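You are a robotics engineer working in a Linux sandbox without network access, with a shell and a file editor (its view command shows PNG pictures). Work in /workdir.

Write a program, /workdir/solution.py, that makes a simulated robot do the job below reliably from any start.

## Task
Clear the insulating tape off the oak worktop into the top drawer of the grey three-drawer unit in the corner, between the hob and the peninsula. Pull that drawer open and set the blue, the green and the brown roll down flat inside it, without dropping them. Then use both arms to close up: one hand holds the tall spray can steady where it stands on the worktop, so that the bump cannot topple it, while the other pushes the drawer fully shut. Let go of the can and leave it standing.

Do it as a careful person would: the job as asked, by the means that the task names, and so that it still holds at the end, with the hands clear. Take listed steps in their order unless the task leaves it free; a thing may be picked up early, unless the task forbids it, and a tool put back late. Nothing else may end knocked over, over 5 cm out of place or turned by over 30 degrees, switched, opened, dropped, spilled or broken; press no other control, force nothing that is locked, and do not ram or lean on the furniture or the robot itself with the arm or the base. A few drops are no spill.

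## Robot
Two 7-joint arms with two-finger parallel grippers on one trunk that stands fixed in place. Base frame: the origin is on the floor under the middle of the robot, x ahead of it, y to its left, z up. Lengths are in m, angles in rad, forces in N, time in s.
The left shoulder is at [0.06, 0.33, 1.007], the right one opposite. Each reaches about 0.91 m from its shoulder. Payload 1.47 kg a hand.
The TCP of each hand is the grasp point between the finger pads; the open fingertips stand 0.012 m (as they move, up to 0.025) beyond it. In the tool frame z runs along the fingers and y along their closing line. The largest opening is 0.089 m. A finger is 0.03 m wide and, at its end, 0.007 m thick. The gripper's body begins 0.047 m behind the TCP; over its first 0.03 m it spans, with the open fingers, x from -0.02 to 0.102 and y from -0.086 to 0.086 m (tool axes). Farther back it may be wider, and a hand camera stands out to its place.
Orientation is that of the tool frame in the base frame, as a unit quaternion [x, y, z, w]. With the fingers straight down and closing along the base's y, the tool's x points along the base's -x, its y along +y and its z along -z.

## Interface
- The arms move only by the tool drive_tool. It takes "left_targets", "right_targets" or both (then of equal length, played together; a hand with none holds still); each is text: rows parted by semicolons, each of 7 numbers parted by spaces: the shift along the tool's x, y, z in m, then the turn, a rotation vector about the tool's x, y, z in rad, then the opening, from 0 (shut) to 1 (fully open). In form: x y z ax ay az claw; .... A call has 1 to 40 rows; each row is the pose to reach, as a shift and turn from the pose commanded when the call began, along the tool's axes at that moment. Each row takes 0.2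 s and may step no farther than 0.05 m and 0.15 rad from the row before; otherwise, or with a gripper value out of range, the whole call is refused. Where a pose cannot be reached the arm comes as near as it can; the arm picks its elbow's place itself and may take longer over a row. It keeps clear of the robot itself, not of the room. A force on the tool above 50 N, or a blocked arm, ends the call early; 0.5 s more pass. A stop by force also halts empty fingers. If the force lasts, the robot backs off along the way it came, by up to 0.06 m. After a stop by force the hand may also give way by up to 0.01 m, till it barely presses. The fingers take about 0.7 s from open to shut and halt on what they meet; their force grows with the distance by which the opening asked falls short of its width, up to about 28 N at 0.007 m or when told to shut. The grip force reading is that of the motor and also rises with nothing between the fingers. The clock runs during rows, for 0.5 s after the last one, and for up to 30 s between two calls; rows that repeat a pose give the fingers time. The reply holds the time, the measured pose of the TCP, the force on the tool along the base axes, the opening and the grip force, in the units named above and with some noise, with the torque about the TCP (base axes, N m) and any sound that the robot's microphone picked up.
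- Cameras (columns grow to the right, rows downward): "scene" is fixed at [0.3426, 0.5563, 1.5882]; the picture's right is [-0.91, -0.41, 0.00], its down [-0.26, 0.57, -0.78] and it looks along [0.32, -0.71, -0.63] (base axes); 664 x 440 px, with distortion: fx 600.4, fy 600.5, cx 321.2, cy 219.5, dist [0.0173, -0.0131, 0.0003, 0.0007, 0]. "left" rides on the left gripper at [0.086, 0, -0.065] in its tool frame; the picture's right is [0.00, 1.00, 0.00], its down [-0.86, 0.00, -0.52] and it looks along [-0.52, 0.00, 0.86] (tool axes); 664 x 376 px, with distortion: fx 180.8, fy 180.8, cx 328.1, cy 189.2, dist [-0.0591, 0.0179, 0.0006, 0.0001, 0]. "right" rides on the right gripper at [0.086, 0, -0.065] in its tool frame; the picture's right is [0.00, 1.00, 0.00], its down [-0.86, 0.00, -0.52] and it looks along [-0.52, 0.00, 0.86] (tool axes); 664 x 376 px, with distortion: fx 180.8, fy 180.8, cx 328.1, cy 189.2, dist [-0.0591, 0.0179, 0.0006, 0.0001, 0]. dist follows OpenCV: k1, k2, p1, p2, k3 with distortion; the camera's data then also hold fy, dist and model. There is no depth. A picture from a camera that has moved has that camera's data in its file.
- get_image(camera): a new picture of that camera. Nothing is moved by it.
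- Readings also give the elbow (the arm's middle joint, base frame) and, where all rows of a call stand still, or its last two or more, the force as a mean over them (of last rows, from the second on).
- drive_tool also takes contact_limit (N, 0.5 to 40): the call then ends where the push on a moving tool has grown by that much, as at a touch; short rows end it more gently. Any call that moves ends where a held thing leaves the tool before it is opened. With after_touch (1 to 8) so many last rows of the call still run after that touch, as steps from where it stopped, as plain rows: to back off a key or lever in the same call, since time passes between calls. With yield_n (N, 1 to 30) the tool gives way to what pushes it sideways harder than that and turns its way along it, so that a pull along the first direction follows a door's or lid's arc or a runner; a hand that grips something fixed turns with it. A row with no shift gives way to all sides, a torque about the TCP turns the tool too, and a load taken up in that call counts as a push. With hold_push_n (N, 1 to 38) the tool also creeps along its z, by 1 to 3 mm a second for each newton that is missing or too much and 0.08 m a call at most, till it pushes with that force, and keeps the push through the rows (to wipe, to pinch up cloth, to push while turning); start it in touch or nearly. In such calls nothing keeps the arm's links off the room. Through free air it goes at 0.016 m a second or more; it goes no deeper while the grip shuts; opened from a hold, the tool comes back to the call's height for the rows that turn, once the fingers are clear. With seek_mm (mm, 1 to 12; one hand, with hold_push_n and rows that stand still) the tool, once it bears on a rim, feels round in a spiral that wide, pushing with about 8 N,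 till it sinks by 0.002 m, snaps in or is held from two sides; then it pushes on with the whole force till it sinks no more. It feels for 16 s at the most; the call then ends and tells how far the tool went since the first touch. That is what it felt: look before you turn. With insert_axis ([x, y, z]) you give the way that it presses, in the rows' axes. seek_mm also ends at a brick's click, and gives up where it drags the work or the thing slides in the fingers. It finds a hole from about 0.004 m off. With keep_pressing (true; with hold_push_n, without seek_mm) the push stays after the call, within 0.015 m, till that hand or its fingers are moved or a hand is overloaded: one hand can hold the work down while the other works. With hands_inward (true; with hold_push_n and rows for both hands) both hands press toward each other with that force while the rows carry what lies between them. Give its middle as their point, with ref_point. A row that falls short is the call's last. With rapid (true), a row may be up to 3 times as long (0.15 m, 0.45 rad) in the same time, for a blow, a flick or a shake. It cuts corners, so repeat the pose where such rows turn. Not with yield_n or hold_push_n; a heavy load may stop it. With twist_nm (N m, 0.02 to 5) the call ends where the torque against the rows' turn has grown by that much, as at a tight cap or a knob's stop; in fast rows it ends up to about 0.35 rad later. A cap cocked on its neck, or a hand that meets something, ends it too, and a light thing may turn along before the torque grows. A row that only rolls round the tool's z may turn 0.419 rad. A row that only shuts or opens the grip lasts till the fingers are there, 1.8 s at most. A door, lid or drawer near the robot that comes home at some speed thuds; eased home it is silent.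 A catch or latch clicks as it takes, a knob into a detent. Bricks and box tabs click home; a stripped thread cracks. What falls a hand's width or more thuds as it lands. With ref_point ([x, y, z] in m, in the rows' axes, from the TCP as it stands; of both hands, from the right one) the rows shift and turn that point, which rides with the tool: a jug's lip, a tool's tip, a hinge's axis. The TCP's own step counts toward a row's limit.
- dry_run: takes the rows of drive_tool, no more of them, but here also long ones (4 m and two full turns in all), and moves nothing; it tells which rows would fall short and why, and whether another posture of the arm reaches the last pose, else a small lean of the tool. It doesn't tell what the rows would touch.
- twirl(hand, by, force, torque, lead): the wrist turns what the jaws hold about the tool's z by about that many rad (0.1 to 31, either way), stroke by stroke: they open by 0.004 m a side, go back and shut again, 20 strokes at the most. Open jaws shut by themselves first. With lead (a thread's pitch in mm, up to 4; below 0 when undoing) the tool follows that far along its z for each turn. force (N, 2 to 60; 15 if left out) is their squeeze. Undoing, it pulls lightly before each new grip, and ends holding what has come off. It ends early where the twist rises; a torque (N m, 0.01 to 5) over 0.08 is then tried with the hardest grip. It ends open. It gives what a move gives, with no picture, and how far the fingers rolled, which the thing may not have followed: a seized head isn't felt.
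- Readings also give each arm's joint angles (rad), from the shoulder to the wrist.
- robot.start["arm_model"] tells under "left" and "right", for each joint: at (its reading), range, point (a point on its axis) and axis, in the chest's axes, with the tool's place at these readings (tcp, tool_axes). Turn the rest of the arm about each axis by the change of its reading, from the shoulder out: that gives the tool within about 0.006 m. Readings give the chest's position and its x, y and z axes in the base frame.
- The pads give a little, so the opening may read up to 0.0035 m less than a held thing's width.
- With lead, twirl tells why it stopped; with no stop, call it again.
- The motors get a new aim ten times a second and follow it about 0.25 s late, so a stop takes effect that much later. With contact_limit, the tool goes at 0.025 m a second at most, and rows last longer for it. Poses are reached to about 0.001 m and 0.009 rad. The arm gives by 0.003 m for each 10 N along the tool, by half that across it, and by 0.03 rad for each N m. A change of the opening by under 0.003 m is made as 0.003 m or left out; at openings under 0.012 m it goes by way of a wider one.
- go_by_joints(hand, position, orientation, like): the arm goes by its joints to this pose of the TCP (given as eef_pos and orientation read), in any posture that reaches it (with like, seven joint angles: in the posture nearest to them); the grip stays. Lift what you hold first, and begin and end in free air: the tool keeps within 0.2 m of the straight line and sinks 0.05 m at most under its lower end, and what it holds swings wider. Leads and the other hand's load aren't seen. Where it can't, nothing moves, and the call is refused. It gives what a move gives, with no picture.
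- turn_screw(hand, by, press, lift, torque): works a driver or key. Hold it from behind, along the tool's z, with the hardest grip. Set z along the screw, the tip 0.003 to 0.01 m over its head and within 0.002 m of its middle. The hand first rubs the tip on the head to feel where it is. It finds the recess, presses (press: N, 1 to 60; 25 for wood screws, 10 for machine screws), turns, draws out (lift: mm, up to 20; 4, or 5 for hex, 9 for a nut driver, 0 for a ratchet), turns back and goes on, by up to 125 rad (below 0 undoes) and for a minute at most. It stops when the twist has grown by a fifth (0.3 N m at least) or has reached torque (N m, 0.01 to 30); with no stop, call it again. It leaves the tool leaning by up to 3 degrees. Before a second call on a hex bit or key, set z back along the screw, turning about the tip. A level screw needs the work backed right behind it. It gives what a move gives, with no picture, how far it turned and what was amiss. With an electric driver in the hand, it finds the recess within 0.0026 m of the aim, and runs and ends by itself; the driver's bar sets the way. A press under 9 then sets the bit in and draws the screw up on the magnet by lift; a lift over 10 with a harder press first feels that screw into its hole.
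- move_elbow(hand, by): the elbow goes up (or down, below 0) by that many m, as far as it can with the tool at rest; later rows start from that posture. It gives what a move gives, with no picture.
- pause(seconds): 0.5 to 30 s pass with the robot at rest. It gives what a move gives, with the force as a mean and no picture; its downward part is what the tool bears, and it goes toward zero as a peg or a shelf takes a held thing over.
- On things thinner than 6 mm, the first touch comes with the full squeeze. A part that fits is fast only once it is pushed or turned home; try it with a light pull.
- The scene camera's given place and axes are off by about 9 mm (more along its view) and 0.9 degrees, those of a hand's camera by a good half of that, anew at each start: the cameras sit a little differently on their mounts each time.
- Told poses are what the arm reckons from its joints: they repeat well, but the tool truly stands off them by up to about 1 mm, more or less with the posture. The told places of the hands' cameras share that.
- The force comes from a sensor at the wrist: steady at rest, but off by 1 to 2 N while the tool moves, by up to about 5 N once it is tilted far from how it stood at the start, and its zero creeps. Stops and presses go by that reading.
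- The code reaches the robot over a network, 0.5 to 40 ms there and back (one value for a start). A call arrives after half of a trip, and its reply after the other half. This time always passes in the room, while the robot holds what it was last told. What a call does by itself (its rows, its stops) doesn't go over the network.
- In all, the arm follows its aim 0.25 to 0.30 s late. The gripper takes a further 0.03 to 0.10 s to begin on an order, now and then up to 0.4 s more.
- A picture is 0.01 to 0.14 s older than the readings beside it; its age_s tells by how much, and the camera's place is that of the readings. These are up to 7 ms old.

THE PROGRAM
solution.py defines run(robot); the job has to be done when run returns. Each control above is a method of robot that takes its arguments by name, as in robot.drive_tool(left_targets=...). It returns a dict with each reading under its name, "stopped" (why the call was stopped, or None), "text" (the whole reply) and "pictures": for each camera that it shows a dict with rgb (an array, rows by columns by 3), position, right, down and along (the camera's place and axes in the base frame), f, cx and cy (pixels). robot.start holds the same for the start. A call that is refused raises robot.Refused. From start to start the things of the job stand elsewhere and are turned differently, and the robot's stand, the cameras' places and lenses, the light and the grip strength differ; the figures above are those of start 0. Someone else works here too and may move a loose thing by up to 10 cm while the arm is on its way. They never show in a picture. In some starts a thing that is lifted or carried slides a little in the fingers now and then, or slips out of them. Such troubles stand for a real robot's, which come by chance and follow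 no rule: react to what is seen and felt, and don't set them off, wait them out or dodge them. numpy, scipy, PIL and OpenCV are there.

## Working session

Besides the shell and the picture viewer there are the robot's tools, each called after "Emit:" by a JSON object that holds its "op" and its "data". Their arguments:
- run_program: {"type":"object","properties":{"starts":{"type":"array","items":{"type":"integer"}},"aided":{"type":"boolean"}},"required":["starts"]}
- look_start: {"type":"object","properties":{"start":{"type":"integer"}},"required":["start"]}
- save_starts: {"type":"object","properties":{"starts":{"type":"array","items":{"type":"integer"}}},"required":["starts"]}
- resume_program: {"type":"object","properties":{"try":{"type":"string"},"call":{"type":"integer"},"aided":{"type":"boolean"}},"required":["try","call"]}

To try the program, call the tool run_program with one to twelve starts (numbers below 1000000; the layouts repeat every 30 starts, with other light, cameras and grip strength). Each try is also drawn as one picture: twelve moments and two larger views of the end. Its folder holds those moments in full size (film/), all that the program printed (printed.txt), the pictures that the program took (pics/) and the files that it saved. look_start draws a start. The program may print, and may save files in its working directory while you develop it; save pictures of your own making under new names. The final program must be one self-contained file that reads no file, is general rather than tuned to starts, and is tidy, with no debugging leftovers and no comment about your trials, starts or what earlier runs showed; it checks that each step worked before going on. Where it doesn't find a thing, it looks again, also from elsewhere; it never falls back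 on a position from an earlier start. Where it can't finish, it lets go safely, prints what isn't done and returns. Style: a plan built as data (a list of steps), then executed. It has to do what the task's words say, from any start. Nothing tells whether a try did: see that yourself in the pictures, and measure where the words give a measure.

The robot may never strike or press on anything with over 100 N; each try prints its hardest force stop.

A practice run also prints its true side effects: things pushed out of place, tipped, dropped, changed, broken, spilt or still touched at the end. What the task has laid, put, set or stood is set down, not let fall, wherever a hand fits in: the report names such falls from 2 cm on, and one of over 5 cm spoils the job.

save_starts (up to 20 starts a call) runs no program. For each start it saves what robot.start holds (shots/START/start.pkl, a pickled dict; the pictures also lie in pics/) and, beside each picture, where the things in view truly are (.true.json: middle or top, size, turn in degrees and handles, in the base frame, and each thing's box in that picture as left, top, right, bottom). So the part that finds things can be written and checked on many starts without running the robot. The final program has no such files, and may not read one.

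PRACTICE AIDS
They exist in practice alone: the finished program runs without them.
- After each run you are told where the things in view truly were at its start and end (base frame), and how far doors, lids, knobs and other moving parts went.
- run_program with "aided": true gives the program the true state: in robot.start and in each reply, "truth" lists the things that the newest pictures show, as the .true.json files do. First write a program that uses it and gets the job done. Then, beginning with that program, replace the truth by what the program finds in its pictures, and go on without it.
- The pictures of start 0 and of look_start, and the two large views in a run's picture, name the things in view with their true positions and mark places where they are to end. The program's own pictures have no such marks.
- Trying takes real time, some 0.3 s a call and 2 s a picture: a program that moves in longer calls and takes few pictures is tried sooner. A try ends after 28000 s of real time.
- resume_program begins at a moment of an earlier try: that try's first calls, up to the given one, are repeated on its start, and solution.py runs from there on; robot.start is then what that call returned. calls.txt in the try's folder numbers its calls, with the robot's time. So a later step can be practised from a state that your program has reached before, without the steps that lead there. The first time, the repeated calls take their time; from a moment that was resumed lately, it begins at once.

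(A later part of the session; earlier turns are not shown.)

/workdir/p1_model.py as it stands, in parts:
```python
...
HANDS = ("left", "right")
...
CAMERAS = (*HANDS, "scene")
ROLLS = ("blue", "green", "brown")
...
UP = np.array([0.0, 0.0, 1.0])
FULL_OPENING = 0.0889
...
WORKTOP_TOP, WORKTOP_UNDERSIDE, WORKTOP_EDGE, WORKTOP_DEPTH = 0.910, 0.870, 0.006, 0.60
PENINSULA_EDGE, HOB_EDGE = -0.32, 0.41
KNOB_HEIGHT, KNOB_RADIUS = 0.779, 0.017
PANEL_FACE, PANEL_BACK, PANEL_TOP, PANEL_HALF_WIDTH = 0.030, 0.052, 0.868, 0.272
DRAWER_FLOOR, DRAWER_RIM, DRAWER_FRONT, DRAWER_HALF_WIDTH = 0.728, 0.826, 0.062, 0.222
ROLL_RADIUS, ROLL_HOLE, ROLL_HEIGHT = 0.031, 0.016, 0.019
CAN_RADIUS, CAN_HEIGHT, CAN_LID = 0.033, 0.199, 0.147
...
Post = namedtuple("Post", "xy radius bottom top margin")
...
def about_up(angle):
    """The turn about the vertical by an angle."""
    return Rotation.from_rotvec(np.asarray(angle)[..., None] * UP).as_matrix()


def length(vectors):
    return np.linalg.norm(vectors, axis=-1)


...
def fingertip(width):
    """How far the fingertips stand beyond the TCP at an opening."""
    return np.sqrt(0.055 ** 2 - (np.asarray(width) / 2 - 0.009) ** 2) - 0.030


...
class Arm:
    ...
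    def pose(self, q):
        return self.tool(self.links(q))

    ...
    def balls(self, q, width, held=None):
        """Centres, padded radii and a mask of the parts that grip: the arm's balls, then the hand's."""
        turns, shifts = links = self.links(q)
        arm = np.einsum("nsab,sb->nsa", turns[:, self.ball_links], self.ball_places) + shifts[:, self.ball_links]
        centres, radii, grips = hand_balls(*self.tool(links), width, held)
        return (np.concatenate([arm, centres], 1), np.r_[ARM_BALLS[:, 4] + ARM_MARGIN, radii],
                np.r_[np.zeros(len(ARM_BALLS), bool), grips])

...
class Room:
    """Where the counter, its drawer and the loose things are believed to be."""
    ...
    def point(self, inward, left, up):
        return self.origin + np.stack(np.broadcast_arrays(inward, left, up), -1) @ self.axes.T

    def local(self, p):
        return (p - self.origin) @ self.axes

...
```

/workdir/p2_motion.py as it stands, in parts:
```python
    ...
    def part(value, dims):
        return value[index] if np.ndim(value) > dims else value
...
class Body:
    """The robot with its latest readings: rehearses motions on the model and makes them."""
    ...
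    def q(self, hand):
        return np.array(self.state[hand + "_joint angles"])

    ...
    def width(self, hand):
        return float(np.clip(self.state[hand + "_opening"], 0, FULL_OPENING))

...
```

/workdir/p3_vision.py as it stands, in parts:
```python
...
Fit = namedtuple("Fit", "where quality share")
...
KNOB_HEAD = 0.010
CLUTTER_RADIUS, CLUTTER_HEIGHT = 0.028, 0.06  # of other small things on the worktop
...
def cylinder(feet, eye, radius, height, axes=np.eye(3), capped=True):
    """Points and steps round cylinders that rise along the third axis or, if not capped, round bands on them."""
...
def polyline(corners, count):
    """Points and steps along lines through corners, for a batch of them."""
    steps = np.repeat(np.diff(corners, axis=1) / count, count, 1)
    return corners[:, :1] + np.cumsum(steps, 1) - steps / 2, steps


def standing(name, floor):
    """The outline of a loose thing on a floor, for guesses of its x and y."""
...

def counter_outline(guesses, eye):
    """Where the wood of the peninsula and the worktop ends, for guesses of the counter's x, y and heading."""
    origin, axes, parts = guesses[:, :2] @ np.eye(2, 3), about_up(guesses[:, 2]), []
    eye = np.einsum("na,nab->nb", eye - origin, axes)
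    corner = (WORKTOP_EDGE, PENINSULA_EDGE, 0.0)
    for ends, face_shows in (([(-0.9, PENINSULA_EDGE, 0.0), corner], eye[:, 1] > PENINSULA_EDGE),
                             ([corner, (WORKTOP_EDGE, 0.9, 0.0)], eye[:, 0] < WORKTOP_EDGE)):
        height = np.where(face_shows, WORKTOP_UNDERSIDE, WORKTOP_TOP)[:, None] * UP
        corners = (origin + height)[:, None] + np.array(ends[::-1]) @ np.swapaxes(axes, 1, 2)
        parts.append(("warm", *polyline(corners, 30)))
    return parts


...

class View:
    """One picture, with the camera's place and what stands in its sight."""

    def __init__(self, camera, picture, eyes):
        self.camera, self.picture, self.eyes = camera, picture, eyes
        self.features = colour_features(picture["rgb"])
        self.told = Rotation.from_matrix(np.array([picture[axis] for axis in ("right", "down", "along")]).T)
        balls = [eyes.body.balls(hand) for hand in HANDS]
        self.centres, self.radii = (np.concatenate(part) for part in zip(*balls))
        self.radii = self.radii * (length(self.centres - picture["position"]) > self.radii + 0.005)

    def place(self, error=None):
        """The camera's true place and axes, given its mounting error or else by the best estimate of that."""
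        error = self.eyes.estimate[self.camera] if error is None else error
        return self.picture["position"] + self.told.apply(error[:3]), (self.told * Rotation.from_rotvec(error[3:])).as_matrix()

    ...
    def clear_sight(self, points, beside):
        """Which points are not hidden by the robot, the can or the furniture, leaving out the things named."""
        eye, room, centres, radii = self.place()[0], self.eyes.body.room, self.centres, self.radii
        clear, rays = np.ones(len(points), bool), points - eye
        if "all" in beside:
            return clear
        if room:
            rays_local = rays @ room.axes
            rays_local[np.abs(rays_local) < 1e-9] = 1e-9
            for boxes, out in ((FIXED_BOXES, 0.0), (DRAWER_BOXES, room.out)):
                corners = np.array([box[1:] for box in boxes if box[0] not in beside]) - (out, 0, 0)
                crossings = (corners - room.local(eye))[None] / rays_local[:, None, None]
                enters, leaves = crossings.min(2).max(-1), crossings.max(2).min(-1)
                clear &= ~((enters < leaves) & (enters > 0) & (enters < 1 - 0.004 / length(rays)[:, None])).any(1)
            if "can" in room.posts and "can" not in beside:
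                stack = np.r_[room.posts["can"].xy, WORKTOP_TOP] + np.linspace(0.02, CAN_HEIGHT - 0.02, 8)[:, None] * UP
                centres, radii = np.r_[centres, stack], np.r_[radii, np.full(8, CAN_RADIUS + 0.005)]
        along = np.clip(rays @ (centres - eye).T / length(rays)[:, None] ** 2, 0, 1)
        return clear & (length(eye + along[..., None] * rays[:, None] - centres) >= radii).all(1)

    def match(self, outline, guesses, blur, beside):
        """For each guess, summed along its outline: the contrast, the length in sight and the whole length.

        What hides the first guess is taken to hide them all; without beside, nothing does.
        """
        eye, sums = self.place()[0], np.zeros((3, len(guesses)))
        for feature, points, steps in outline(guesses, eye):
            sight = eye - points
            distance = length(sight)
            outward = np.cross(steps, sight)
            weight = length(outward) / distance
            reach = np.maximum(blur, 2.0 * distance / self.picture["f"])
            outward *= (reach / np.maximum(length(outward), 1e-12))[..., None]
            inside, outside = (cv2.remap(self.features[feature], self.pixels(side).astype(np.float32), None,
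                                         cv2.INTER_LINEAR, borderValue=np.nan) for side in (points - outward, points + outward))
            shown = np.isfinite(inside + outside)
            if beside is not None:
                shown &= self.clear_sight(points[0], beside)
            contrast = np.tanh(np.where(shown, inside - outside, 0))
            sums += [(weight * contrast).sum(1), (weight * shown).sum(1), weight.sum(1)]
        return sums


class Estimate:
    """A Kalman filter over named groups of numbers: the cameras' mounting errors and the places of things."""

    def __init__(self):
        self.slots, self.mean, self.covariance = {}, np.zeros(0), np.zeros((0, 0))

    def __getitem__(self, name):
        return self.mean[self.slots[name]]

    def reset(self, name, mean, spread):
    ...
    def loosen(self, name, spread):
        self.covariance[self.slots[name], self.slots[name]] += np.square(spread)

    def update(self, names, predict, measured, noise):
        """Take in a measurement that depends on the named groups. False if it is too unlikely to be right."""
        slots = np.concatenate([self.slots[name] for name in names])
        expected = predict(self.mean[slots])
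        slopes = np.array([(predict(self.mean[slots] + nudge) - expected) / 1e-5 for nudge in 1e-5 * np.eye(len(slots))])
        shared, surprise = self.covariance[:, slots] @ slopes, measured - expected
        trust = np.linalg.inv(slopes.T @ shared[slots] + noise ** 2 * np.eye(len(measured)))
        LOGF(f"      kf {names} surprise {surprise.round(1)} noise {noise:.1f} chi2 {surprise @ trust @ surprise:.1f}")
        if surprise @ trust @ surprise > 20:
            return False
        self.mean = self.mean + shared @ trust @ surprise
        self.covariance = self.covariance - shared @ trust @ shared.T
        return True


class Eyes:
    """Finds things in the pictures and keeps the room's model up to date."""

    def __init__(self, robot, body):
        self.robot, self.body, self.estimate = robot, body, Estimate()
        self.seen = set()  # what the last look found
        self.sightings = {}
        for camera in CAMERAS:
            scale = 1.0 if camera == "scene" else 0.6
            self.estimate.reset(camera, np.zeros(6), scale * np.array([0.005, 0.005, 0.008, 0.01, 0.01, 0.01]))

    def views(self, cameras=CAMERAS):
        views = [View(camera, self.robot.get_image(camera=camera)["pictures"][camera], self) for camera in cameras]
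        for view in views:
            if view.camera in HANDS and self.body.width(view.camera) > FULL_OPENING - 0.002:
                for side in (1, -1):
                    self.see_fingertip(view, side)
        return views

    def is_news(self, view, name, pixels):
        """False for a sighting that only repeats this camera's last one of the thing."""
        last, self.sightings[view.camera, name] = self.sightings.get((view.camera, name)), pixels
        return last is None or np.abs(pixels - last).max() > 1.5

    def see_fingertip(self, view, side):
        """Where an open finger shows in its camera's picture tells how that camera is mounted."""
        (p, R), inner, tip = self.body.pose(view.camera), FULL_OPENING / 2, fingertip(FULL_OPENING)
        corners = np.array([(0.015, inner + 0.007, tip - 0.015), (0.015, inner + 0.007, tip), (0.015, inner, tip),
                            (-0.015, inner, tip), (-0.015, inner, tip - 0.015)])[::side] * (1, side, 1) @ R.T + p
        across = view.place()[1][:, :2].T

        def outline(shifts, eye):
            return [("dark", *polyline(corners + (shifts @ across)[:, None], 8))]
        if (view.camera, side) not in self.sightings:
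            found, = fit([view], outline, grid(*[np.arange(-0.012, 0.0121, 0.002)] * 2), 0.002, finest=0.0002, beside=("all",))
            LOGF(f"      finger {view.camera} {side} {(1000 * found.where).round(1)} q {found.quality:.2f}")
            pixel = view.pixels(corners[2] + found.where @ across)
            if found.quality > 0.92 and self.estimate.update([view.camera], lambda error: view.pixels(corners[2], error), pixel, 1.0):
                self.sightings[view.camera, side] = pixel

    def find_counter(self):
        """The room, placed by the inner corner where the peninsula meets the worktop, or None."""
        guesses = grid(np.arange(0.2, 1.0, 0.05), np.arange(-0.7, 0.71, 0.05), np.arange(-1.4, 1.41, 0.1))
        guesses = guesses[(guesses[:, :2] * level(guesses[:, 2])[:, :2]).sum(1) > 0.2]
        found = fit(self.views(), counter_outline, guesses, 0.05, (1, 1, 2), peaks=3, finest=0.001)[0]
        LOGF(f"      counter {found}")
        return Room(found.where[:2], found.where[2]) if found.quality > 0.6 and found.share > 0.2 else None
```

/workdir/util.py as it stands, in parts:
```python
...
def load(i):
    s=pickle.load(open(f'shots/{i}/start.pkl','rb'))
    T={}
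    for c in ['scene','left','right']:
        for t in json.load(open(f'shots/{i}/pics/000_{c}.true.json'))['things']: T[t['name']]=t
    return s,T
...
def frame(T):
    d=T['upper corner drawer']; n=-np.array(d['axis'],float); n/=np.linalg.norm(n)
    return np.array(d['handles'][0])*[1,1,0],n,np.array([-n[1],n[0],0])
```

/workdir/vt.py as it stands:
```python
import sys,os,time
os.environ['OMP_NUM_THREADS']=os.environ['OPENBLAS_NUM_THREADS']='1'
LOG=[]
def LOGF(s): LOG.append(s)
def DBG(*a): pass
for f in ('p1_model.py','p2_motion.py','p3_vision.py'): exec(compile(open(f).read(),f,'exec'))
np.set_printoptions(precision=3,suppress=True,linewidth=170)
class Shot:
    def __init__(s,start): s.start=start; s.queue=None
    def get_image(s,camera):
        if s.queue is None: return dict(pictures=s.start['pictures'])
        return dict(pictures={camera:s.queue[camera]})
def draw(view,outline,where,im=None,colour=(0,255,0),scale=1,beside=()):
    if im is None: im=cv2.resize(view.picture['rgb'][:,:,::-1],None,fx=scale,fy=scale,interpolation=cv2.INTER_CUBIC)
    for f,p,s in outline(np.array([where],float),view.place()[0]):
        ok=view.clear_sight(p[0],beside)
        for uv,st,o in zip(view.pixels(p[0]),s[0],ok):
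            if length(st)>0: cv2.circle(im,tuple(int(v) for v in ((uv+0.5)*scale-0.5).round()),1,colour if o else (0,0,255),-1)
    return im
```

```bash
cd /workdir; sed -i 's/^PANEL_FACE, PANEL_BACK, PANEL_TOP, PANEL_HALF_WIDTH = 0.030/PANEL_FACE, PANEL_BACK, PANEL_TOP, PANEL_HALF_WIDTH = 0.029/' p1_model.py; python - <<'EOF'
s=open('p3_vision.py').read()
a=s.index("def counter_outline");b=s.index("class View:")
s=s[:a]+'''def edges_outline(*which):
    """Where the wood of the worktop (0) and the peninsula (1) ends, for guesses of the counter's x, y and heading."""
    corner = (WORKTOP_EDGE, PENINSULA_EDGE, 0.0)
    lines = np.array([[(WORKTOP_EDGE, 0.9, 0.0), corner], [corner, (-0.9, PENINSULA_EDGE, 0.0)]])

    def outline(guesses, eye):
        origin, axes = guesses[:, :2] @ np.eye(2, 3), about_up(guesses[:, 2])
        face_shows = (np.einsum("na,nab->nb", eye - origin, axes) - corner) * (-1, 1, 0) > 0
        heights = np.where(face_shows, WORKTOP_UNDERSIDE, WORKTOP_TOP)
        return [("warm", *polyline((origin + heights[:, k, None] * UP)[:, None] + lines[k] @ np.swapaxes(axes, 1, 2), 36))
                for k in which]
    return outline


def knob_outline(heading, out):
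    """The outline of the drawer's knob, for guesses of where it is when the drawer is shut."""
    axes = about_up(heading) @ np.array([(0, 0, -1), (1, 0, 0), (0, -1, 0)])

    def outline(guesses, eye):
        feet = guesses[:, :2] @ np.eye(2, 3) + KNOB_HEIGHT * UP + (out - KNOB_HEAD / 2) * axes[:, 2]
        return [("dark", *cylinder(feet, eye, KNOB_RADIUS, KNOB_HEAD, axes))]
    return outline


def fingertip_outline(p, R, side):
    """The outline of an open finger's end, for guesses of how far it is shifted along the tool's x and y."""
    inner, outer, tip = FULL_OPENING / 2, FULL_OPENING / 2 + 0.007, fingertip(FULL_OPENING)
    corners = np.array([(0.015, outer, tip - 0.015), (0.015, outer, tip), (0.015, inner, tip),
                        (-0.015, inner, tip), (-0.015, inner, tip - 0.015)])[::side] * (1, side, 1)
    return lambda shifts, eye: [("dark", *polyline((corners + (shifts @ np.eye(2, 3))[:, None]) @ R.T + p, 8))]


def grid(*ticks):
    return np.stack(np.meshgrid(*ticks, indexing="ij"), -1).reshape(-1, len(ticks))


def fit(views, outline, guess, basis, reach, step, peaks=1, beside=()):
    """Shift an outline along the rows of a basis, within reach of a guess, till it lies on the pictures' edges.

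    Returns the fits from the most promising starts, the best first. A fit's quality is the mean contrast
    along what can be seen of the outline; its share is how much that is, summed over the pictures.
    """
    def match(guesses, blur, beside):
        return sum(view.match(outline, guesses, blur, beside) for view in views)

    ticks = [np.arange(-int(far / step), int(far / step) + 1) * step for far in np.broadcast_to(reach, len(basis))]
    starts, around, fits = guess + grid(*ticks) @ basis, grid(*[(0, -1, 1, -2, 2)] * len(basis)) @ basis, []
    scores = np.concatenate([match(some, step, None)[0] for some in np.array_split(starts, len(starts) // 2000 + 1)])
    for _ in range(peaks):
        best, size = starts[np.argmax(scores)], step
        scores[length(starts[:, :2] - best[:2]) < 0.03] = -np.inf
        while size > 0.0004:
            size /= 2
            contrast, shown = match(best + size * around, size, beside)
            top = np.argmax(contrast)
            best = best + size * around[top]
        fits.append(Fit(best, contrast[top] / max(shown[top], 1e-9), shown[top]))
    return sorted(fits, key=lambda fit: -fit.quality * min(1.0, fit.share + 0.4))


'''+s[b:]
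s=s.replace('''        balls = [eyes.body.balls(hand) for hand in HANDS]
        self.centres, self.radii = (np.concatenate(part) for part in zip(*balls))
''','''        balls = [eyes.body.arms[hand].balls(eyes.body.q(hand)[None], eyes.body.width(hand)) for hand in HANDS]
        self.centres, self.radii = np.concatenate([part[0][0] for part in balls]), np.concatenate([part[1] for part in balls])
''')
s=s.replace('''        if "all" in beside:
            return clear
''','')
a=s.index("    def match(self, outline");b=s.index("class Estimate")
s=s[:a]+'''    def probe(self, outline, guesses, blur, beside):
        """For each guess and each point of its outline: the contrast, whether it is in sight, and its length in view.

        What hides the first guess is taken to hide them all; if beside is None, nothing does.
        """
        eye, probes = self.place()[0], []
        for feature, points, steps in outline(guesses, eye):
            distance, outward = length(eye - points), np.cross(steps, eye - points)
            extent = length(outward) / distance
            outward *= (np.maximum(blur, 2 * distance / self.picture["f"]) / np.maximum(length(outward), 1e-12))[..., None]
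            inside, outside = (cv2.remap(self.features[feature], self.pixels(side).astype(np.float32), None,
                                         cv2.INTER_LINEAR, borderValue=np.nan) for side in (points - outward, points + outward))
            shown = np.isfinite(inside + outside) & (extent > 0)
            if beside is not None:
                shown &= self.clear_sight(points[0], beside)
            probes.append((np.tanh(np.where(shown, inside - outside, 0)), shown, extent, distance))
        return [np.concatenate(part, 1) for part in zip(*probes)]

    def match(self, outline, guesses, blur, beside):
        """For each guess: its outline's mean contrast and the share of it that is in sight. Coarse pictures count less."""
        contrast, shown, extent, distance = self.probe(outline, guesses, blur, beside)
        weight = extent / extent.sum(1, keepdims=True) * np.minimum(1, 0.003 * self.picture["f"] / distance)
        return np.array([(weight * contrast).sum(1), (weight * shown).sum(1)])


'''+s[b:]
s=s.replace("surprise {surprise.round(1)} noise","n {len(surprise)} rms {surprise.std():.1f} noise")
a=s.index("class Eyes:")
s=s[:a]+'''class Eyes:
    """Finds things in the pictures and keeps the room's model up to date."""

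    def __init__(self, robot, body):
        self.robot, self.body, self.estimate = robot, body, Estimate()
        self.sought, self.seen = ["can", *ROLLS], set()  # what is looked for, and what the last look found
        self.floors = [WORKTOP_TOP]
        self.sightings = {}
        for camera in CAMERAS:
            scale = 1.0 if camera == "scene" else 0.6
            self.estimate.reset(camera, np.zeros(6), scale * np.array([0.005, 0.005, 0.008, 0.01, 0.01, 0.01]))

    def take_in(self, view, name, outline, where, beside=(), part=0):
        """Let an outline as fitted in a picture correct the estimates of that thing and of the camera's mounting."""
        sighting, last = np.r_[view.picture["position"], where], self.sightings.get((view.camera, name, part))
        if last is not None and np.abs(sighting - last).max() < 0.002:
            return True
        contrast, _, _, distance = view.probe(outline, where[None], 0.0, beside)
        clear = contrast[0] > 0.5

        def pixels(values, ahead=0.0):
            parts = outline(values[None, 6:], view.place(values[:6])[0])
            return view.pixels(np.concatenate([(points + ahead * steps)[0] for _, points, steps in parts])[clear], values[:6])
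        fitted = np.r_[self.estimate[view.camera], where]
        across = (pixels(fitted, 0.01) - pixels(fitted))[:, ::-1] * (1, -1)
        across /= length(across)[:, None]
        noise = np.hypot(0.5, 0.0007 * view.picture["f"] / np.median(distance)) * np.sqrt(max(1, clear.sum() / 4))
        if not self.estimate.update([view.camera, name], lambda values: (pixels(values) * across).sum(1),
                                    (pixels(fitted) * across).sum(1), noise):
            return False
        self.sightings[view.camera, name, part] = sighting
        self.follow_estimate()
        return True

    def follow_estimate(self):
        room = self.body.room
        if room:
            room.place(self.estimate["counter"][:2], self.estimate["counter"][2])
            for name in set(room.posts) & set(self.estimate.slots):
                room.posts[name] = room.posts[name]._replace(xy=self.estimate[name])

    def views(self, cameras=CAMERAS):
        """New pictures. The open fingers and the counter's edges in them tell how their cameras are mounted."""
        views = [View(camera, self.robot.get_image(camera=camera)["pictures"][camera], self) for camera in cameras]
        for view in views:
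            if view.camera in HANDS and self.body.width(view.camera) > FULL_OPENING - 0.002:
                for side in (1, -1):
                    self.see_fingertip(view, side)
            if self.body.room:
                self.see_edges(view)
        return views

    def see_fingertip(self, view, side):
        name, outline = (view.camera, side), fingertip_outline(*self.body.pose(view.camera), side)
        if (view.camera, name, 0) not in self.sightings:
            found, = fit([view], outline, np.zeros(2), np.eye(2), 0.014, 0.002, beside=None)
            LOGF(f"      finger {view.camera} {side} {(1000 * found.where).round(1)} q {found.quality:.2f}")
            if found.quality > 0.92:
                self.estimate.reset(name, np.zeros(2), 0.0003)
                self.take_in(view, name, outline, found.where, None)

    def see_edges(self, view):
        for k in (0, 1):
            basis = np.array([self.body.room.axes[:, k], (0.0, 0.0, 2.0)])
            found, = fit([view], edges_outline(k), self.estimate["counter"], basis, (0.024, 0.012), 0.004)
            LOGF(f"      edge {view.camera} {k} q {found.quality:.2f} s {found.share:.2f}")
            if found.quality > 0.6 and found.share > 0.2:
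                self.take_in(view, "counter", edges_outline(k), found.where, part=k)

    def find_counter(self):
        """Place the room by the inner corner where the peninsula meets the worktop. False if that is not in sight."""
        views = self.views()
        found = fit(views, edges_outline(0, 1), np.array([0.6, 0.0, 0.0]), np.diag([1.0, 1.0, 2.0]), (0.41, 0.71, 0.71), 0.05, 3)[0]
        LOGF(f"      counter {found}")
        if found.quality < 0.4 or found.share < 0.5:
            return False
        self.estimate.reset("counter", found.where, 0.03)
        self.body.room = Room(found.where[:2], found.where[2])
        for view in views:
            self.see_edges(view)
        return True

    def expect(self, name, xy, floor, spread=0.004):
        self.estimate.reset(name, xy, spread)
        self.sightings = {key: sighting for key, sighting in self.sightings.items() if key[1] != name}
        radius, height, margin = ((ROLL_RADIUS, ROLL_HEIGHT, 0.003) if name in ROLLS else (CAN_RADIUS, CAN_HEIGHT, 0.012)
                                  if name == "can" else (CLUTTER_RADIUS + 0.012, CLUTTER_HEIGHT + 0.01, 0.012))
        self.body.room.posts[name] = Post(xy, radius, floor, floor + height, margin)

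    def search(self, views, outline, floor, beside, step=0.008):
        """The best fits of an outline anywhere on the worktop or on the drawer's floor."""
        room = self.body.room
        inward, reach = (0.3, (0.28, 0.65)) if floor == WORKTOP_TOP else (0.18 - room.out / 2, (0.1 + room.out / 2, 0.2))
        return fit(views, outline, room.point(inward, 0, 0)[:2], room.axes.T[:2, :2], reach, step, 4, beside)

    def locate(self, name, views):
        """Look for a thing where it was, and then everywhere. True if it was found."""
        post, beside, best = self.body.room.posts.get(name), (name,), None
        if post:
            best = fit(views, standing(name, post.bottom), post.xy, np.eye(2), 0.016, 0.004, beside=beside)[0], post.bottom
            LOGF(f"      track {name} q {best[0].quality:.2f} s {best[0].share:.2f}")
        if not (best and convincing(name, best[0])):
            fits = [(found, floor) for floor in (self.floors if name in ROLLS else self.floors[:1])
                    for found in self.search(views, standing(name, floor), floor, beside)]
            LOGF(f"      search {name} {[(self.body.room.local(np.r_[f.where, z]).round(3).tolist(), round(float(f.quality), 2), round(float(f.share), 2)) for f, z in fits]}")
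            fits = [entry for entry in fits if convincing(name, entry[0], 0.1)]
            if not fits:
                return False
            best = max(fits, key=lambda entry: entry[0].quality)
            self.expect(name, best[0].where, best[1], 0.02)
        (found, floor), agreed = best, False
        outline = standing(name, floor)
        self.estimate.loosen(name, 0.0005)
        for view in sorted(views, key=lambda view: length(view.picture["position"] - np.r_[found.where, floor]) / view.picture["f"]):
            own, = fit([view], outline, found.where, np.eye(2), 0.012, 0.003, beside=beside)
            LOGF(f"      own {name} {view.camera} q {own.quality:.2f} s {own.share:.2f} d {(1000 * (own.where - self.estimate[name])).round(1)}")
            if convincing(name, own) and not self.take_in(view, name, outline, own.where, beside) and not agreed:
                self.expect(name, own.where, floor, 0.02)
                self.take_in(view, name, outline, own.where, beside)
            agreed |= convincing(name, own)
        return True

    def look(self, cameras=CAMERAS):
        views = self.views(cameras)
        self.seen = {name for name in self.sought if self.locate(name, views)}
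'''
s=s.replace('''class View:''','''def convincing(name, found, extra=0.0):
    """Whether a fit shows the thing; the can's outline is partly lost against whatever is dark or grey."""
    return found.share > 0.3 and found.quality > (0.4 if name == "can" else 0.55) + extra


class View:''')
open('p3_vision.py','w').write(s)
EOF
cat > t_counter.py <<'EOF'
from vt import *
from util import load,frame
import re
E=[];Q=[]
for i in map(int,sys.argv[1:]) if len(sys.argv)>1 else range(40):
    s,T=load(i);O,n,l=frame(T);rb=Shot(s);b=Body(rb);e=Eyes(rb,b);LOG.clear();t=time.time();ok=e.find_counter();room=b.room
    if not ok: print(i,LOG);continue
    e.look();open(f'v/shot_{i}.txt','w').write('\n'.join(LOG))
    d=room.local(O);row=[d[0]*1e3,d[1]*1e3,np.degrees(room.heading-np.arctan2(n[1],n[0]))]
    for nme in('can',*ROLLS):
        tr=T['spray can' if nme=='can' else nme+' insulating tape']['centre']
        row+=list(1e3*(np.r_[room.posts[nme].xy-tr[:2],0]@room.axes)[:2]) if nme in room.posts else [np.nan]*2
    E.append(row)
    if not np.abs(row).max()<9: print(i,np.round(row,1))
    Q+=[l for l in LOG if 'chi2' in l and float(l.split()[-1])>20]
E=np.array(E);print(time.time()-t,'s');print(np.nanmean(E,0),np.nanstd(E,0),np.nanmax(np.abs(E),0),sep='\n');print(len(Q),*Q[:8],sep='\n')
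EOF
python t_counter.py; cat v/ff_a.txt | cut -c1-140
```

```text
0 [ 2.4  0.5 -0.2  nan  nan  nan  nan  nan  nan  nan  nan]
1 [-1.3 -1.6 -0.1  nan  nan  nan  nan  nan  nan  0.7  2.2]
2 [-1.  -3.3  0.4  nan  nan  nan  nan  nan  nan  2.4  1.1]
3 [ 1.  -7.6 -0.2  nan  nan -5.2  0.  -4.6 -0.3 -4.4  0.6]
5 [-2.2 -8.8 -0.1  nan  nan  nan  nan  nan  nan  nan  nan]
6 [-1.7 -4.5 -0.5  nan  nan  7.7  1.5  6.3 -0.8  4.5 -1.1]
7 [ 2.3 -7.4 -0.   nan  nan -5.1  0.2 -4.8  0.1 -3.5  0.2]
8 [-0.2  1.5 -0.2 -2.2 -1.7  nan  nan  nan  nan -4.9  0.7]
9 [ 4.4  1.2 -0.4  nan  nan -4.3 -0.5 -4.6 -2.2 -5.9 -3.3]
11 [1.9 5.8 0.  nan nan nan nan nan nan nan nan]
12 [-3.6 12.4 -0.  -3.9 -5.  -2.4 -4.  -1.5 -3.9  0.  -3.1]
13 [ 1.4  2.2  0.1  nan  nan -0.4 -8.9  0.9 -5.  -0.6 -4.7]
14 [-0.6  4.2 -0.   nan  nan  nan  nan  nan  nan -0.  -2.3]
15 [ 0.8 -2.7 -0.2  nan  nan  0.7  0.8 -0.5 -0.2 -2.5 -3.3]
17 [ 1.6 -0.9 -0.4  nan  nan  nan  nan  nan  nan  nan  nan]
18 [-1.1  2.8 -0.   nan  nan  nan  nan  nan  nan  nan  nan]
19 [ 3.   1.4 -0.2  nan  nan  nan  nan  nan  nan  nan  nan]
20 [ 1.6 -6.  -0.3  nan  nan  nan  nan  nan  nan  nan  nan]
21 [ 0.4  1.3 -0.1  nan  nan -8.  -1.5 -7.2 -1.  -6.5  2. ]
22 [ 6.4 -1.   0.3  nan  nan  nan  nan  nan  nan  nan  nan]
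25 [-1.3 -0.2 -0.2  nan  nan  nan  nan  nan  nan  9.3 -2.3]
26 [ 1.4 -2.2 -0.1  nan  nan -5.4  0.8  nan  nan -7.3 -0.6]
27 [0.3 2.3 0.  nan nan nan nan nan nan nan nan]
28 [-0.2 -0.6  0.   nan  nan -6.  -2.9 -5.3 -0.8 -4.9  0. ]
29 [-2.2 -8.  -0.4  nan  nan  nan  nan  nan  nan  nan  nan]
30 [-1.3  2.7 -0.4  nan  nan  nan  nan  nan  nan -1.7 -2.6]
31 [-0.3 -8.2 -0.3  nan  nan  nan  nan  nan  nan  nan  nan]
32 [-3.5 -9.  -0.1  nan  nan  nan  nan  nan  nan  nan  nan]
33 [-0.9 -1.8 -0.2  nan  nan  nan  nan  nan  nan  nan  nan]
34 [-0.2 -9.4 -0.1  nan  nan  nan  nan  nan  nan -9.8  8.8]
36 [ -0.4 -11.2  -0.    nan   nan   3.8   4.2   3.    3.3   2.1   3.9]
37 [-1.4  1.6  0.3  nan  nan  nan  nan  nan  nan  nan  nan]
38 [-3.2 -4.9  0.  10.5 -0.1  nan  nan  nan  nan  4.4 -3.4]
39 [ 5.2 11.4 -0.6  nan  nan -8.  -7.2 -7.8 -7.8 -9.1 -7. ]
4.62693977355957 s
[ 0.001 -1.468 -0.122 -1.113 -0.207 -1.881 -0.801 -1.641 -0.98  -1.663 -0.435]
[2.275 5.257 0.219 4.908 2.818 4.122 3.355 3.719 2.699 4.367 3.102]
[ 6.402 12.35   0.65  10.547  4.965  7.994  8.937  7.848  7.76   9.784  8.763]
5
      kf ['right', 'blue'] n 34 rms 1.9 noise 1.5 chi2 26.4
      kf ['right', ('right', -1)] n 32 rms 9.6 noise 3.1 chi2 20.4
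      kf ['right', ('right', -1)] n 32 rms 9.6 noise 3.1 chi2 20.4
      kf ['right', 'blue'] n 34 rms 2.1 noise 1.5 chi2 37.6
      kf ['right', 'green'] n 20 rms 2.0 noise 1.2 chi2 33.7
0 Done. 22s calls 115 down 3 in 3 
2 Done. 22s calls 113 down 3 in 3 
4 Done. 18s calls 103 down 3 in 3 
6 Done. 19s calls 105 down 3 in 3 
8 Done. 27s calls 111 down 3 in 3 
10 Done. 25s calls 115 down 3 in 3 
12 Done. 20s calls 103 down 3 in 3 
14 Done. 25s calls 109 down 3 in 3 
16 Done. 18s calls 109 down 3 in 3 
18 Done. 26s calls 116 down 3 in 3 SHORT
20 Done. 33s calls 112 down 3 in 3 
22 Done. 71s calls 138 down 4 in 3 
24 Done. 18s calls 106 down 3 in 3 
26 Done. 25s calls 116 down 3 in 3 
28 Done. 20s calls 113 down 3 in 3 
1 Done. 29s calls 110 down 3 in 3 
3 Done. 20s calls 109 down 3 in 3 
5 Done. 44s calls 116 down 3 in 3 
7 Done. 19s calls 107 down 3 in 3 
9 Done. 18s calls 105 down 3 in 3 
11 Done. 20s calls 103 down 3 in 3 
13 Done. 21s calls 110 down 3 in 3 
15 Done. 18s calls 104 down 3 in 3 
17 Done. 20s calls 106 down 3 in 3 
19 Done. 24s calls 111 down 3 in 3 
21 Done. 33s calls 110 down 3 in 3 
23 Done. 27s calls 116 down 3 in 3 
25 Done. 24s calls 107 down 3 in 3 
27 Done. 22s calls 116 down 3 in 3 
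29 Done. 18s calls 107 down 3 in 3 
```

```bash
cd /workdir; cat v/shot_0.txt | cut -c1-230; grep -h "search can" v/shot_{1,2,3,5}.txt | cut -c1-230; grep -h "edge\|'counter'" v/shot_{36,12}.txt | cut -c1-100 | head -24
```

```text
      finger left 1 [  5.2 -15.5] q 0.69
      finger left -1 [ 3. -7.] q 1.00
      kf ['left', ('left', -1)] n 32 rms 10.9 noise 3.4 chi2 5.6
      finger right 1 [ 2.3 -4.2] q 0.99
      kf ['right', ('right', 1)] n 32 rms 4.1 noise 3.5 chi2 1.5
      finger right -1 [-0.5 -3.3] q 1.00
      kf ['right', ('right', -1)] n 32 rms 3.6 noise 3.3 chi2 1.8
      counter Fit(where=array([ 0.544, -0.161, -0.004]), quality=np.float64(0.7031547628078298), share=np.float64(1.6208274064732031))
      edge left 0 q 0.84 s 0.79
      kf ['left', 'counter'] n 29 rms 0.3 noise 1.5 chi2 0.0
      edge left 1 q 0.93 s 0.02
      edge right 0 q 0.87 s 0.87
      kf ['right', 'counter'] n 35 rms 0.3 noise 1.6 chi2 0.3
      edge right 1 q 0.00 s 0.00
      edge scene 0 q 0.00 s 0.00
      edge scene 1 q 0.77 s 0.14
      finger left 1 [-11.5 -10. ] q 0.71
      edge left 0 q 0.84 s 0.92
      kf ['left', 'counter'] n 36 rms 0.1 noise 1.6 chi2 0.0
      edge left 1 q 0.00 s 0.00
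      edge right 0 q 0.87 s 0.87
      edge right 1 q 0.00 s 0.00
      edge scene 0 q 0.00 s 0.00
      edge scene 1 q 0.77 s 0.14
      search can [([0.199, 0.361, 0.91], 0.43, 2.39), ([0.179, 0.359, 0.91], 0.31, 2.48), ([0.296, 0.273, 0.91], 0.19, 1.91), ([0.122, 0.022, 0.91], 0.08, 2.07)]
      search blue [([0.264, 0.202, 0.91], 0.56, 1.97), ([0.243, 0.192, 0.91], 0.34, 1.98), ([0.222, 0.221, 0.91], 0.17, 1.91), ([0.247, 0.153, 0.91], 0.1, 2.36)]
      search green [([0.256, 0.069, 0.91], 0.46, 2.65), ([0.252, 0.068, 0.91], 0.42, 2.65), ([0.227, 0.099, 0.91], 0.15, 2.71), ([0.245, 0.039, 0.91], 0.15, 2.34)]
      search brown [([0.232, -0.043, 0.91], 0.55, 1.86), ([0.288, 0.135, 0.91], 0.3, 2.59), ([0.037, 0.054, 0.91], 0.16, 2.86), ([0.035, 0.192, 0.91], 0.13, 2.5)]
      search can [([0.059, 0.259, 0.91], 0.37, 2.12), ([0.255, 0.225, 0.91], 0.21, 1.73), ([0.229, 0.22, 0.91], 0.17, 1.73), ([0.108, 0.477, 0.91], 0.13, 1.61)]
      search can [([0.102, 0.198, 0.91], 0.36, 2.24), ([0.091, 0.185, 0.91], 0.24, 2.44), ([0.162, -0.122, 0.91], 0.08, 1.85), ([0.209, 0.176, 0.91], 0.07, 1.77)]
      search can [([0.327, 0.334, 0.91], 0.41, 1.7), ([0.265, 0.2, 0.91], 0.22, 2.75), ([0.287, 0.34, 0.91], 0.15, 1.94), ([0.46, 0.09, 0.91], 0.15, 2.43)]
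      search can [([0.054, 0.104, 0.91], 0.42, 2.21), ([0.077, 0.095, 0.91], 0.3, 2.28), ([0.044, 0.102, 0.91], 0.3, 2.15), ([0.175, -0.083, 0.91], 0.13, 1.98)]
      edge left 0 q 0.76 s 0.23
      kf ['left', 'counter'] n 16 rms 0.1 noise 1.2 chi2 0.0
      edge left 1 q 0.89 s 0.34
      kf ['left', 'counter'] n 14 rms 0.1 noise 1.0 chi2 1.1
      edge right 0 q 0.91 s 0.64
      kf ['right', 'counter'] n 19 rms 1.0 noise 1.2 chi2 4.4
      edge right 1 q 0.00 s 0.00
      edge scene 0 q 0.00 s 0.00
      edge scene 1 q 0.82 s 0.06
      edge left 0 q 0.00 s 0.00
      edge left 1 q 0.90 s 0.10
      edge right 0 q 0.91 s 0.64
      kf ['right', 'counter'] n 19 rms 0.1 noise 1.2 chi2 0.4
      edge right 1 q 0.00 s 0.00
      edge scene 0 q 0.00 s 0.00
      edge scene 1 q 0.83 s 0.06
      edge left 0 q 0.80 s 0.74
      kf ['left', 'counter'] n 28 rms 0.0 noise 1.5 chi2 0.0
      edge left 1 q 0.87 s 0.34
      kf ['left', 'counter'] n 18 rms 0.1 noise 1.1 chi2 0.0
      edge right 0 q 0.91 s 0.68
      kf ['right', 'counter'] n 25 rms 0.1 noise 1.3 chi2 0.8
      edge right 1 q 0.00 s 0.00
      edge scene 0 q 0.00 s 0.00
```

```bash
cd /workdir; python - <<'EOF'
s=open('p3_vision.py').read()
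a=s.index("def fit(");b=s.index("class View:")
s=s[:a]+'''def peaks(views, outline, guess, basis, reach, step, count):
    """The most promising places for an outline, out of a grid along the rows of a basis within reach of a guess."""
    ticks = [np.arange(-round(far / step), round(far / step) + 1) * step for far in np.broadcast_to(reach, len(basis))]
    places, best = guess + grid(*ticks) @ basis, []
    scores = np.concatenate([sum(view.match(outline, some, step, None)[0] for view in views)
                             for some in np.array_split(places, len(places) // 2000 + 1)])
    for _ in range(count):
        best.append(places[np.argmax(scores)])
        scores[length(places[:, :2] - best[-1][:2]) < 0.04] = -np.inf
    return best


def fit(views, outline, guess, basis, reach, step, beside=()):
    """Shift an outline along the rows of a basis, within reach of a guess, till it lies on the pictures' edges.

    The fit's quality is the mean contrast along what can be seen of the outline, and its share how much that is.
    """
    best, = peaks(views, outline, guess, basis, reach, step, 1)
    around = grid(*[(0, -1, 1, -2, 2)] * len(basis)) @ basis
    while True:
        step /= 2
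        contrast, shown = sum(view.match(outline, best + step * around, step, beside) for view in views)
        top = np.argmax(contrast)
        best = best + step * around[top]
        if step < 0.0004:
            return Fit(best, contrast[top] / max(shown[top], 1e-9), shown[top])


'''+s[b:]
s=s.replace("if box[0] not in beside]) - (out, 0, 0)","if box[0] not in beside]) + [[0.006], [-0.006]] - (out, 0, 0)")
s=s.replace("found, = fit(","found = fit(")
s=s.replace("(0.41, 0.71, 0.71), 0.05, 3)[0]","(0.4, 0.7, 0.7), 0.05)")
a=s.index("    def search(");b=s.index("    def look(")
s=s[:a]+'''    def search(self, views, outline, floor, count=3):
        """The most promising places for an outline anywhere on the worktop or on the drawer's floor."""
        room = self.body.room
        inward, reach = (0.3, (0.28, 0.65)) if floor == WORKTOP_TOP else (0.18 - room.out / 2, (0.1 + room.out / 2, 0.2))
        return peaks(views, outline, room.point(inward, 0, 0)[:2], room.axes.T[:2, :2], reach, 0.008, count)

    def sight(self, name, views, xy, floor):
        """Fit a thing near a place in each picture: how well they show it on the whole, and the good fits, best view first."""
        views = sorted(views, key=lambda view: length(view.picture["position"] - np.r_[xy, floor]) / view.picture["f"])
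        fits = [(view, fit([view], standing(name, floor), xy, np.eye(2), 0.016, 0.004, (name,))) for view in views]
        LOGF(f"      sight {name} {self.body.room.local(np.r_[xy, floor]).round(3)} " + " ".join(f"{v.camera[0]} q{f.quality:.2f} s{f.share:.2f} {(1000 * (f.where - xy)).round(0)}" for v, f in fits))
        quality = sum(found.quality * found.share for _, found in fits) / (0.05 + sum(found.share for _, found in fits))
        enough = 0.4 if name == "can" else 0.55  # part of the can's outline is lost against whatever is dark or grey
        return quality - enough, [(view, found) for view, found in fits if found.quality > enough and found.share > 0.25], floor

    def locate(self, name, views):
        """Look for a thing where it was, and then everywhere. True if it was found."""
        post = self.body.room.posts.get(name)
        merit, fits, floor = self.sight(name, views, post.xy, post.bottom) if post else (-1.0, [], None)
        if merit < 0 or not fits:
            elsewhere = [self.sight(name, views, xy, floor) for floor in (self.floors if name in ROLLS else self.floors[:1])
                         for xy in self.search(views, standing(name, floor), floor)]
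            merit, fits, floor = max(elsewhere, key=lambda entry: entry[0] if entry[1] else -1.0)
            if merit < 0 or not fits:
                return False
            self.expect(name, fits[0][1].where, floor, 0.02)
        self.estimate.loosen(name, 0.0005)
        for number, (view, found) in enumerate(fits):
            if not self.take_in(view, name, standing(name, floor), found.where, (name,)) and number == 0:
                self.expect(name, found.where, floor, 0.02)
                self.take_in(view, name, standing(name, floor), found.where, (name,))
        return True

'''+s[b:]
open('p3_vision.py','w').write(s)
EOF
python t_counter.py; cat v/shot_0.txt | grep -v kf | tail -18| cut -c1-150
```

```text
7 [  0.4 -22.7  -0.2  -2.8   1.9  -2.6  -1.8  -1.6  -1.7  -0.9  -2.2]
11 [ 0.3  4.1  0.1  nan  nan -3.3 -3.7 -2.8 -6.3 -1.7 -4.1]
15 [  0.5   0.8  -0.2 -14.3  -3.4  -0.4  -0.1  -1.7  -0.6  -3.2  -1.9]
17 [ 0.5  1.5 -0.3 34.5  3.3  nan  nan  nan  nan  nan  nan]
18 [-0.5  3.  -0.1  nan  nan  nan  nan -5.2 -2.5  nan  nan]
26 [ -0.1  -8.5  -0.2 -10.1   3.1  -3.8  -0.7  -4.3  -0.7  -4.5  -0. ]
28 [-2.1  0.2  0.1  nan  nan -4.8 -4.3 -4.  -2.3 -3.1 -1. ]
29 [-0.4 -1.3 -0.6  nan  nan  6.4 -1.   4.3 -3.7 -1.  -1.3]
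32 [ -4.6 -12.3  -0.   -2.2   3.4  -2.3   1.5  -1.5   2.9  -1.5   4.2]
33 [-1.7 -0.2 -0.2  nan  nan  2.2 -0.   1.5 -2.4  1.2 -2.5]
34 [ -3.   -3.9   0.3 -12.2  -7.2  -7.8   0.1  -6.7   2.6  -6.5   5.9]
36 [-1.4 -4.8 -0.5  9.7  5.8  5.7  2.   4.7  0.8  3.5 -0.5]
38 [-1.   0.4 -0.3  9.9 -0.4  6.8 -1.1  6.4 -1.6  2.7 -4.5]
39 [  5.8   3.2  -0.7 -13.2  -7.  -10.   -7.7  -9.3  -7.9  -9.8  -6.8]
4.4395740032196045 s
[-1.191 -0.594 -0.138 -0.09  -0.011  0.194 -1.007  0.198 -1.544 -0.182 -1.405]
[2.225 5.297 0.258 8.391 3.554 4.376 2.515 4.12  2.416 3.835 2.661]
[ 5.795 22.709  0.744 34.456  7.227 10.005  7.653  9.275  7.924  9.772  6.809]
16
      kf ['left', 'green'] n 21 rms 2.6 noise 1.3 chi2 21.4
      kf ['right', 'blue'] n 34 rms 2.0 noise 1.5 chi2 34.1
      kf ['right', ('right', -1)] n 32 rms 9.6 noise 3.1 chi2 20.4
      kf ['right', ('right', -1)] n 32 rms 9.6 noise 3.1 chi2 20.4
      kf ['right', 'blue'] n 34 rms 1.9 noise 1.5 chi2 30.7
      kf ['right', 'green'] n 20 rms 1.8 noise 1.2 chi2 32.0
      kf ['left', 'counter'] n 13 rms 1.0 noise 1.0 chi2 20.8
      kf ['right', 'brown'] n 13 rms 1.8 noise 1.0 chi2 31.7
      edge left 0 q 0.84 s 0.92
      edge left 1 q 0.89 s 0.24
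      edge right 0 q 0.87 s 0.87
      edge right 1 q 0.87 s 0.52
      edge scene 0 q 0.75 s 0.09
      edge scene 1 q 0.79 s 0.11
      sight can [0.188 0.368 0.91 ] s q0.49 s1.00 [ 6. -4.] l q0.66 s0.99 [  4. -10.] r q0.78 s0.39 [ -3. -23.]
      sight can [0.108 0.016 0.91 ] s q0.02 s1.00 [-5. 10.] r q0.15 s1.00 [23. 10.] l q0.25 s0.05 [ 9. -1.]
      sight can [0.3   0.272 0.91 ] s q0.31 s1.00 [-9.  3.] l q0.07 s0.90 [-5.  0.] r q0.00 s0.00 [ 16. -16.]
      sight blue [0.26  0.192 0.91 ] s q0.94 s0.80 [-4.  3.] l q0.89 s0.86 [-3. -3.] r q0.89 s0.18 [-14.  -0.]
      sight blue [0.22  0.176 0.91 ] s q0.15 s1.00 [  0. -10.] l q0.29 s0.90 [-2. 17.] r q0.88 s0.18 [23. 15.]
      sight blue [0.228 0.224 0.91 ] s q0.18 s1.00 [-7.  0.] l q0.29 s0.90 [-10. -24.] r q0.00 s0.00 [-16. -12.]
      sight green [0.26  0.064 0.91 ] s q0.87 s1.00 [3. 2.] l q0.78 s0.82 [1. 1.] r q0.74 s0.81 [-0.  7.]
      sight green [0.22  0.072 0.91 ] s q0.13 s1.00 [-1.  9.] l q0.25 s0.86 [6. 9.] r q0.27 s0.85 [ -1. -16.]
      sight green [0.244 0.104 0.91 ] s q0.17 s1.00 [-8. -1.] l q0.25 s0.86 [-20. -23.] r q0.15 s0.82 [-7.  1.]
      sight brown [ 0.236 -0.04   0.91 ] s q0.94 s1.00 [6. 0.] r q0.92 s0.84 [5. 0.] l q0.00 s0.00 [-16.   0.]
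      sight brown [0.236 0.128 0.91 ] s q0.38 s1.00 [-10.  11.] l q0.36 s0.85 [16.  0.] r q0.29 s0.71 [-6. -1.]
      sight brown [0.02 0.08 0.91] s q0.23 s1.00 [  4. -21.] r q0.33 s1.00 [-20. -24.] l q0.33 s1.00 [-15. -11.]
```

```bash
cd /workdir; grep -v "kf \['.*', (" v/shot_17.txt | head -40 | cut -c1-130; echo; grep -A1 "edge .* 1" v/shot_7.txt | cut -c1-100 | head -8; grep "sight can" v/shot_{11,28,29,33}.txt | cut -c1-150 | awk 'NR%3==1'
```

```text
      finger left 1 [-2. -3.] q 0.77
      finger left -1 [-1.8 -7.5] q 1.00
      finger right 1 [-9.8  9.3] q 0.98
      finger right -1 [-1.  -6.5] q 0.99
      counter Fit(where=array([ 0.593, -0.262, -0.01 ]), quality=np.float64(0.617283499269945), share=np.float64(1.655661815449101
      edge left 0 q 0.89 s 0.86
      kf ['left', 'counter'] n 33 rms 0.8 noise 1.6 chi2 0.1
      edge left 1 q 0.90 s 0.11
      edge right 0 q 0.87 s 0.83
      kf ['right', 'counter'] n 31 rms 1.2 noise 1.5 chi2 1.7
      edge right 1 q 0.86 s 0.54
      kf ['right', 'counter'] n 18 rms 0.5 noise 1.2 chi2 1.9
      edge scene 0 q 0.00 s 0.00
      edge scene 1 q 0.90 s 0.22
      kf ['scene', 'counter'] n 8 rms 0.1 noise 0.9 chi2 1.5
      finger left 1 [0.  0.8] q 0.70
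      edge left 0 q 0.89 s 0.86
      kf ['left', 'counter'] n 33 rms 0.2 noise 1.6 chi2 0.2
      edge left 1 q 0.90 s 0.11
      edge right 0 q 0.86 s 0.84
      kf ['right', 'counter'] n 31 rms 0.0 noise 1.5 chi2 0.0
      edge right 1 q 0.86 s 0.54
      kf ['right', 'counter'] n 18 rms 0.3 noise 1.2 chi2 0.6
      edge scene 0 q 0.00 s 0.00
      edge scene 1 q 0.90 s 0.22
      kf ['scene', 'counter'] n 8 rms 0.1 noise 0.9 chi2 0.1
      sight can [0.076 0.256 0.91 ] s q0.15 s1.00 [23. -1.] l q0.53 s0.81 [-2. -1.] r q0.89 s0.12 [ 3. -5.]
      sight can [0.076 0.216 0.91 ] s q0.15 s1.00 [ 9. -1.] l q0.34 s0.81 [-1. 24.] r q0.82 s0.15 [-10.  24.]
      sight can [0.116 0.256 0.91 ] s q0.45 s1.00 [-2.  4.] l q0.35 s0.80 [-23.   7.] r q0.75 s0.12 [-11.  18.]
      kf ['scene', 'can'] n 84 rms 0.0 noise 2.7 chi2 0.0
      sight blue [0.26  0.176 0.91 ] s q0.22 s1.00 [  7. -15.] l q0.72 s0.61 [-1.  3.] r q0.79 s0.62 [-2.  3.]
      sight blue [0.308 0.192 0.91 ] s q0.93 s1.00 [-5. -4.] l q0.24 s0.59 [-23. -19.] r q0.10 s0.69 [-23.  -9.]
      sight blue [0.22  0.168 0.91 ] s q0.00 s1.00 [-16. -16.] l q0.33 s0.91 [ 14. -10.] r q0.44 s0.60 [-2.  2.]
      sight green [0.268 0.08  0.91 ] s q0.20 s1.00 [  6. -14.] l q0.75 s0.84 [1. 1.] r q0.71 s0.79 [-2. -2.]
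      sight green [0.316 0.088 0.91 ] s q0.90 s1.00 [-2. -0.] l q0.36 s0.81 [-23. -13.] r q0.22 s0.76 [-23.  -5.]
      sight green [0.228 0.072 0.91 ] s q0.00 s1.00 [-16. -16.] l q0.34 s0.88 [11. 20.] r q0.33 s0.83 [ 1. -2.]
      sight brown [ 0.26 -0.04  0.91] s q0.21 s1.00 [-1. -4.] r q0.88 s0.81 [-4.  1.] l q0.00 s0.00 [ 8. -4.]
      sight brown [0.348 0.152 0.91 ] s q0.43 s1.00 [-3. -1.] l q0.44 s0.62 [13. -2.] r q0.32 s0.72 [-23. -15.]
      sight brown [0.044 0.552 0.91 ] s q0.21 s0.86 [ 8. -7.] l q0.19 s0.58 [2. 8.] r q0.33 s0.63 [4. 4.]

      edge left 1 q 0.86 s 0.14
      edge right 0 q 0.89 s 0.62
--
      edge right 1 q 0.85 s 0.19
      edge scene 0 q 0.74 s 0.88
--
      edge scene 1 q 0.00 s 0.00
      finger left 1 [-13.2  12.8] q 0.65
v/shot_11.txt:      sight can [0.052 0.336 0.91 ] l q0.56 s0.94 [-2.  2.] s q0.09 s0.89 [-6. 10.] r q0.65 s0.54 [-3. -8.]
v/shot_28.txt:      sight can [0.3   0.368 0.91 ] s q0.14 s1.00 [7. 0.] l q0.41 s0.77 [ 6. -3.] r q0.00 s0.00 [-16.  -8.]
v/shot_29.txt:      sight can [0.308 0.312 0.91 ] s q0.10 s1.00 [  7. -22.] l q0.52 s0.53 [-5.  0.] r q0.68 s0.21 [ 4. -6.]
v/shot_33.txt:      sight can [0.348 0.328 0.91 ] s q0.29 s1.00 [-7.  5.] l q0.68 s0.13 [-20.  -3.] r q0.50 s0.08 [-18.  -9.]
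```

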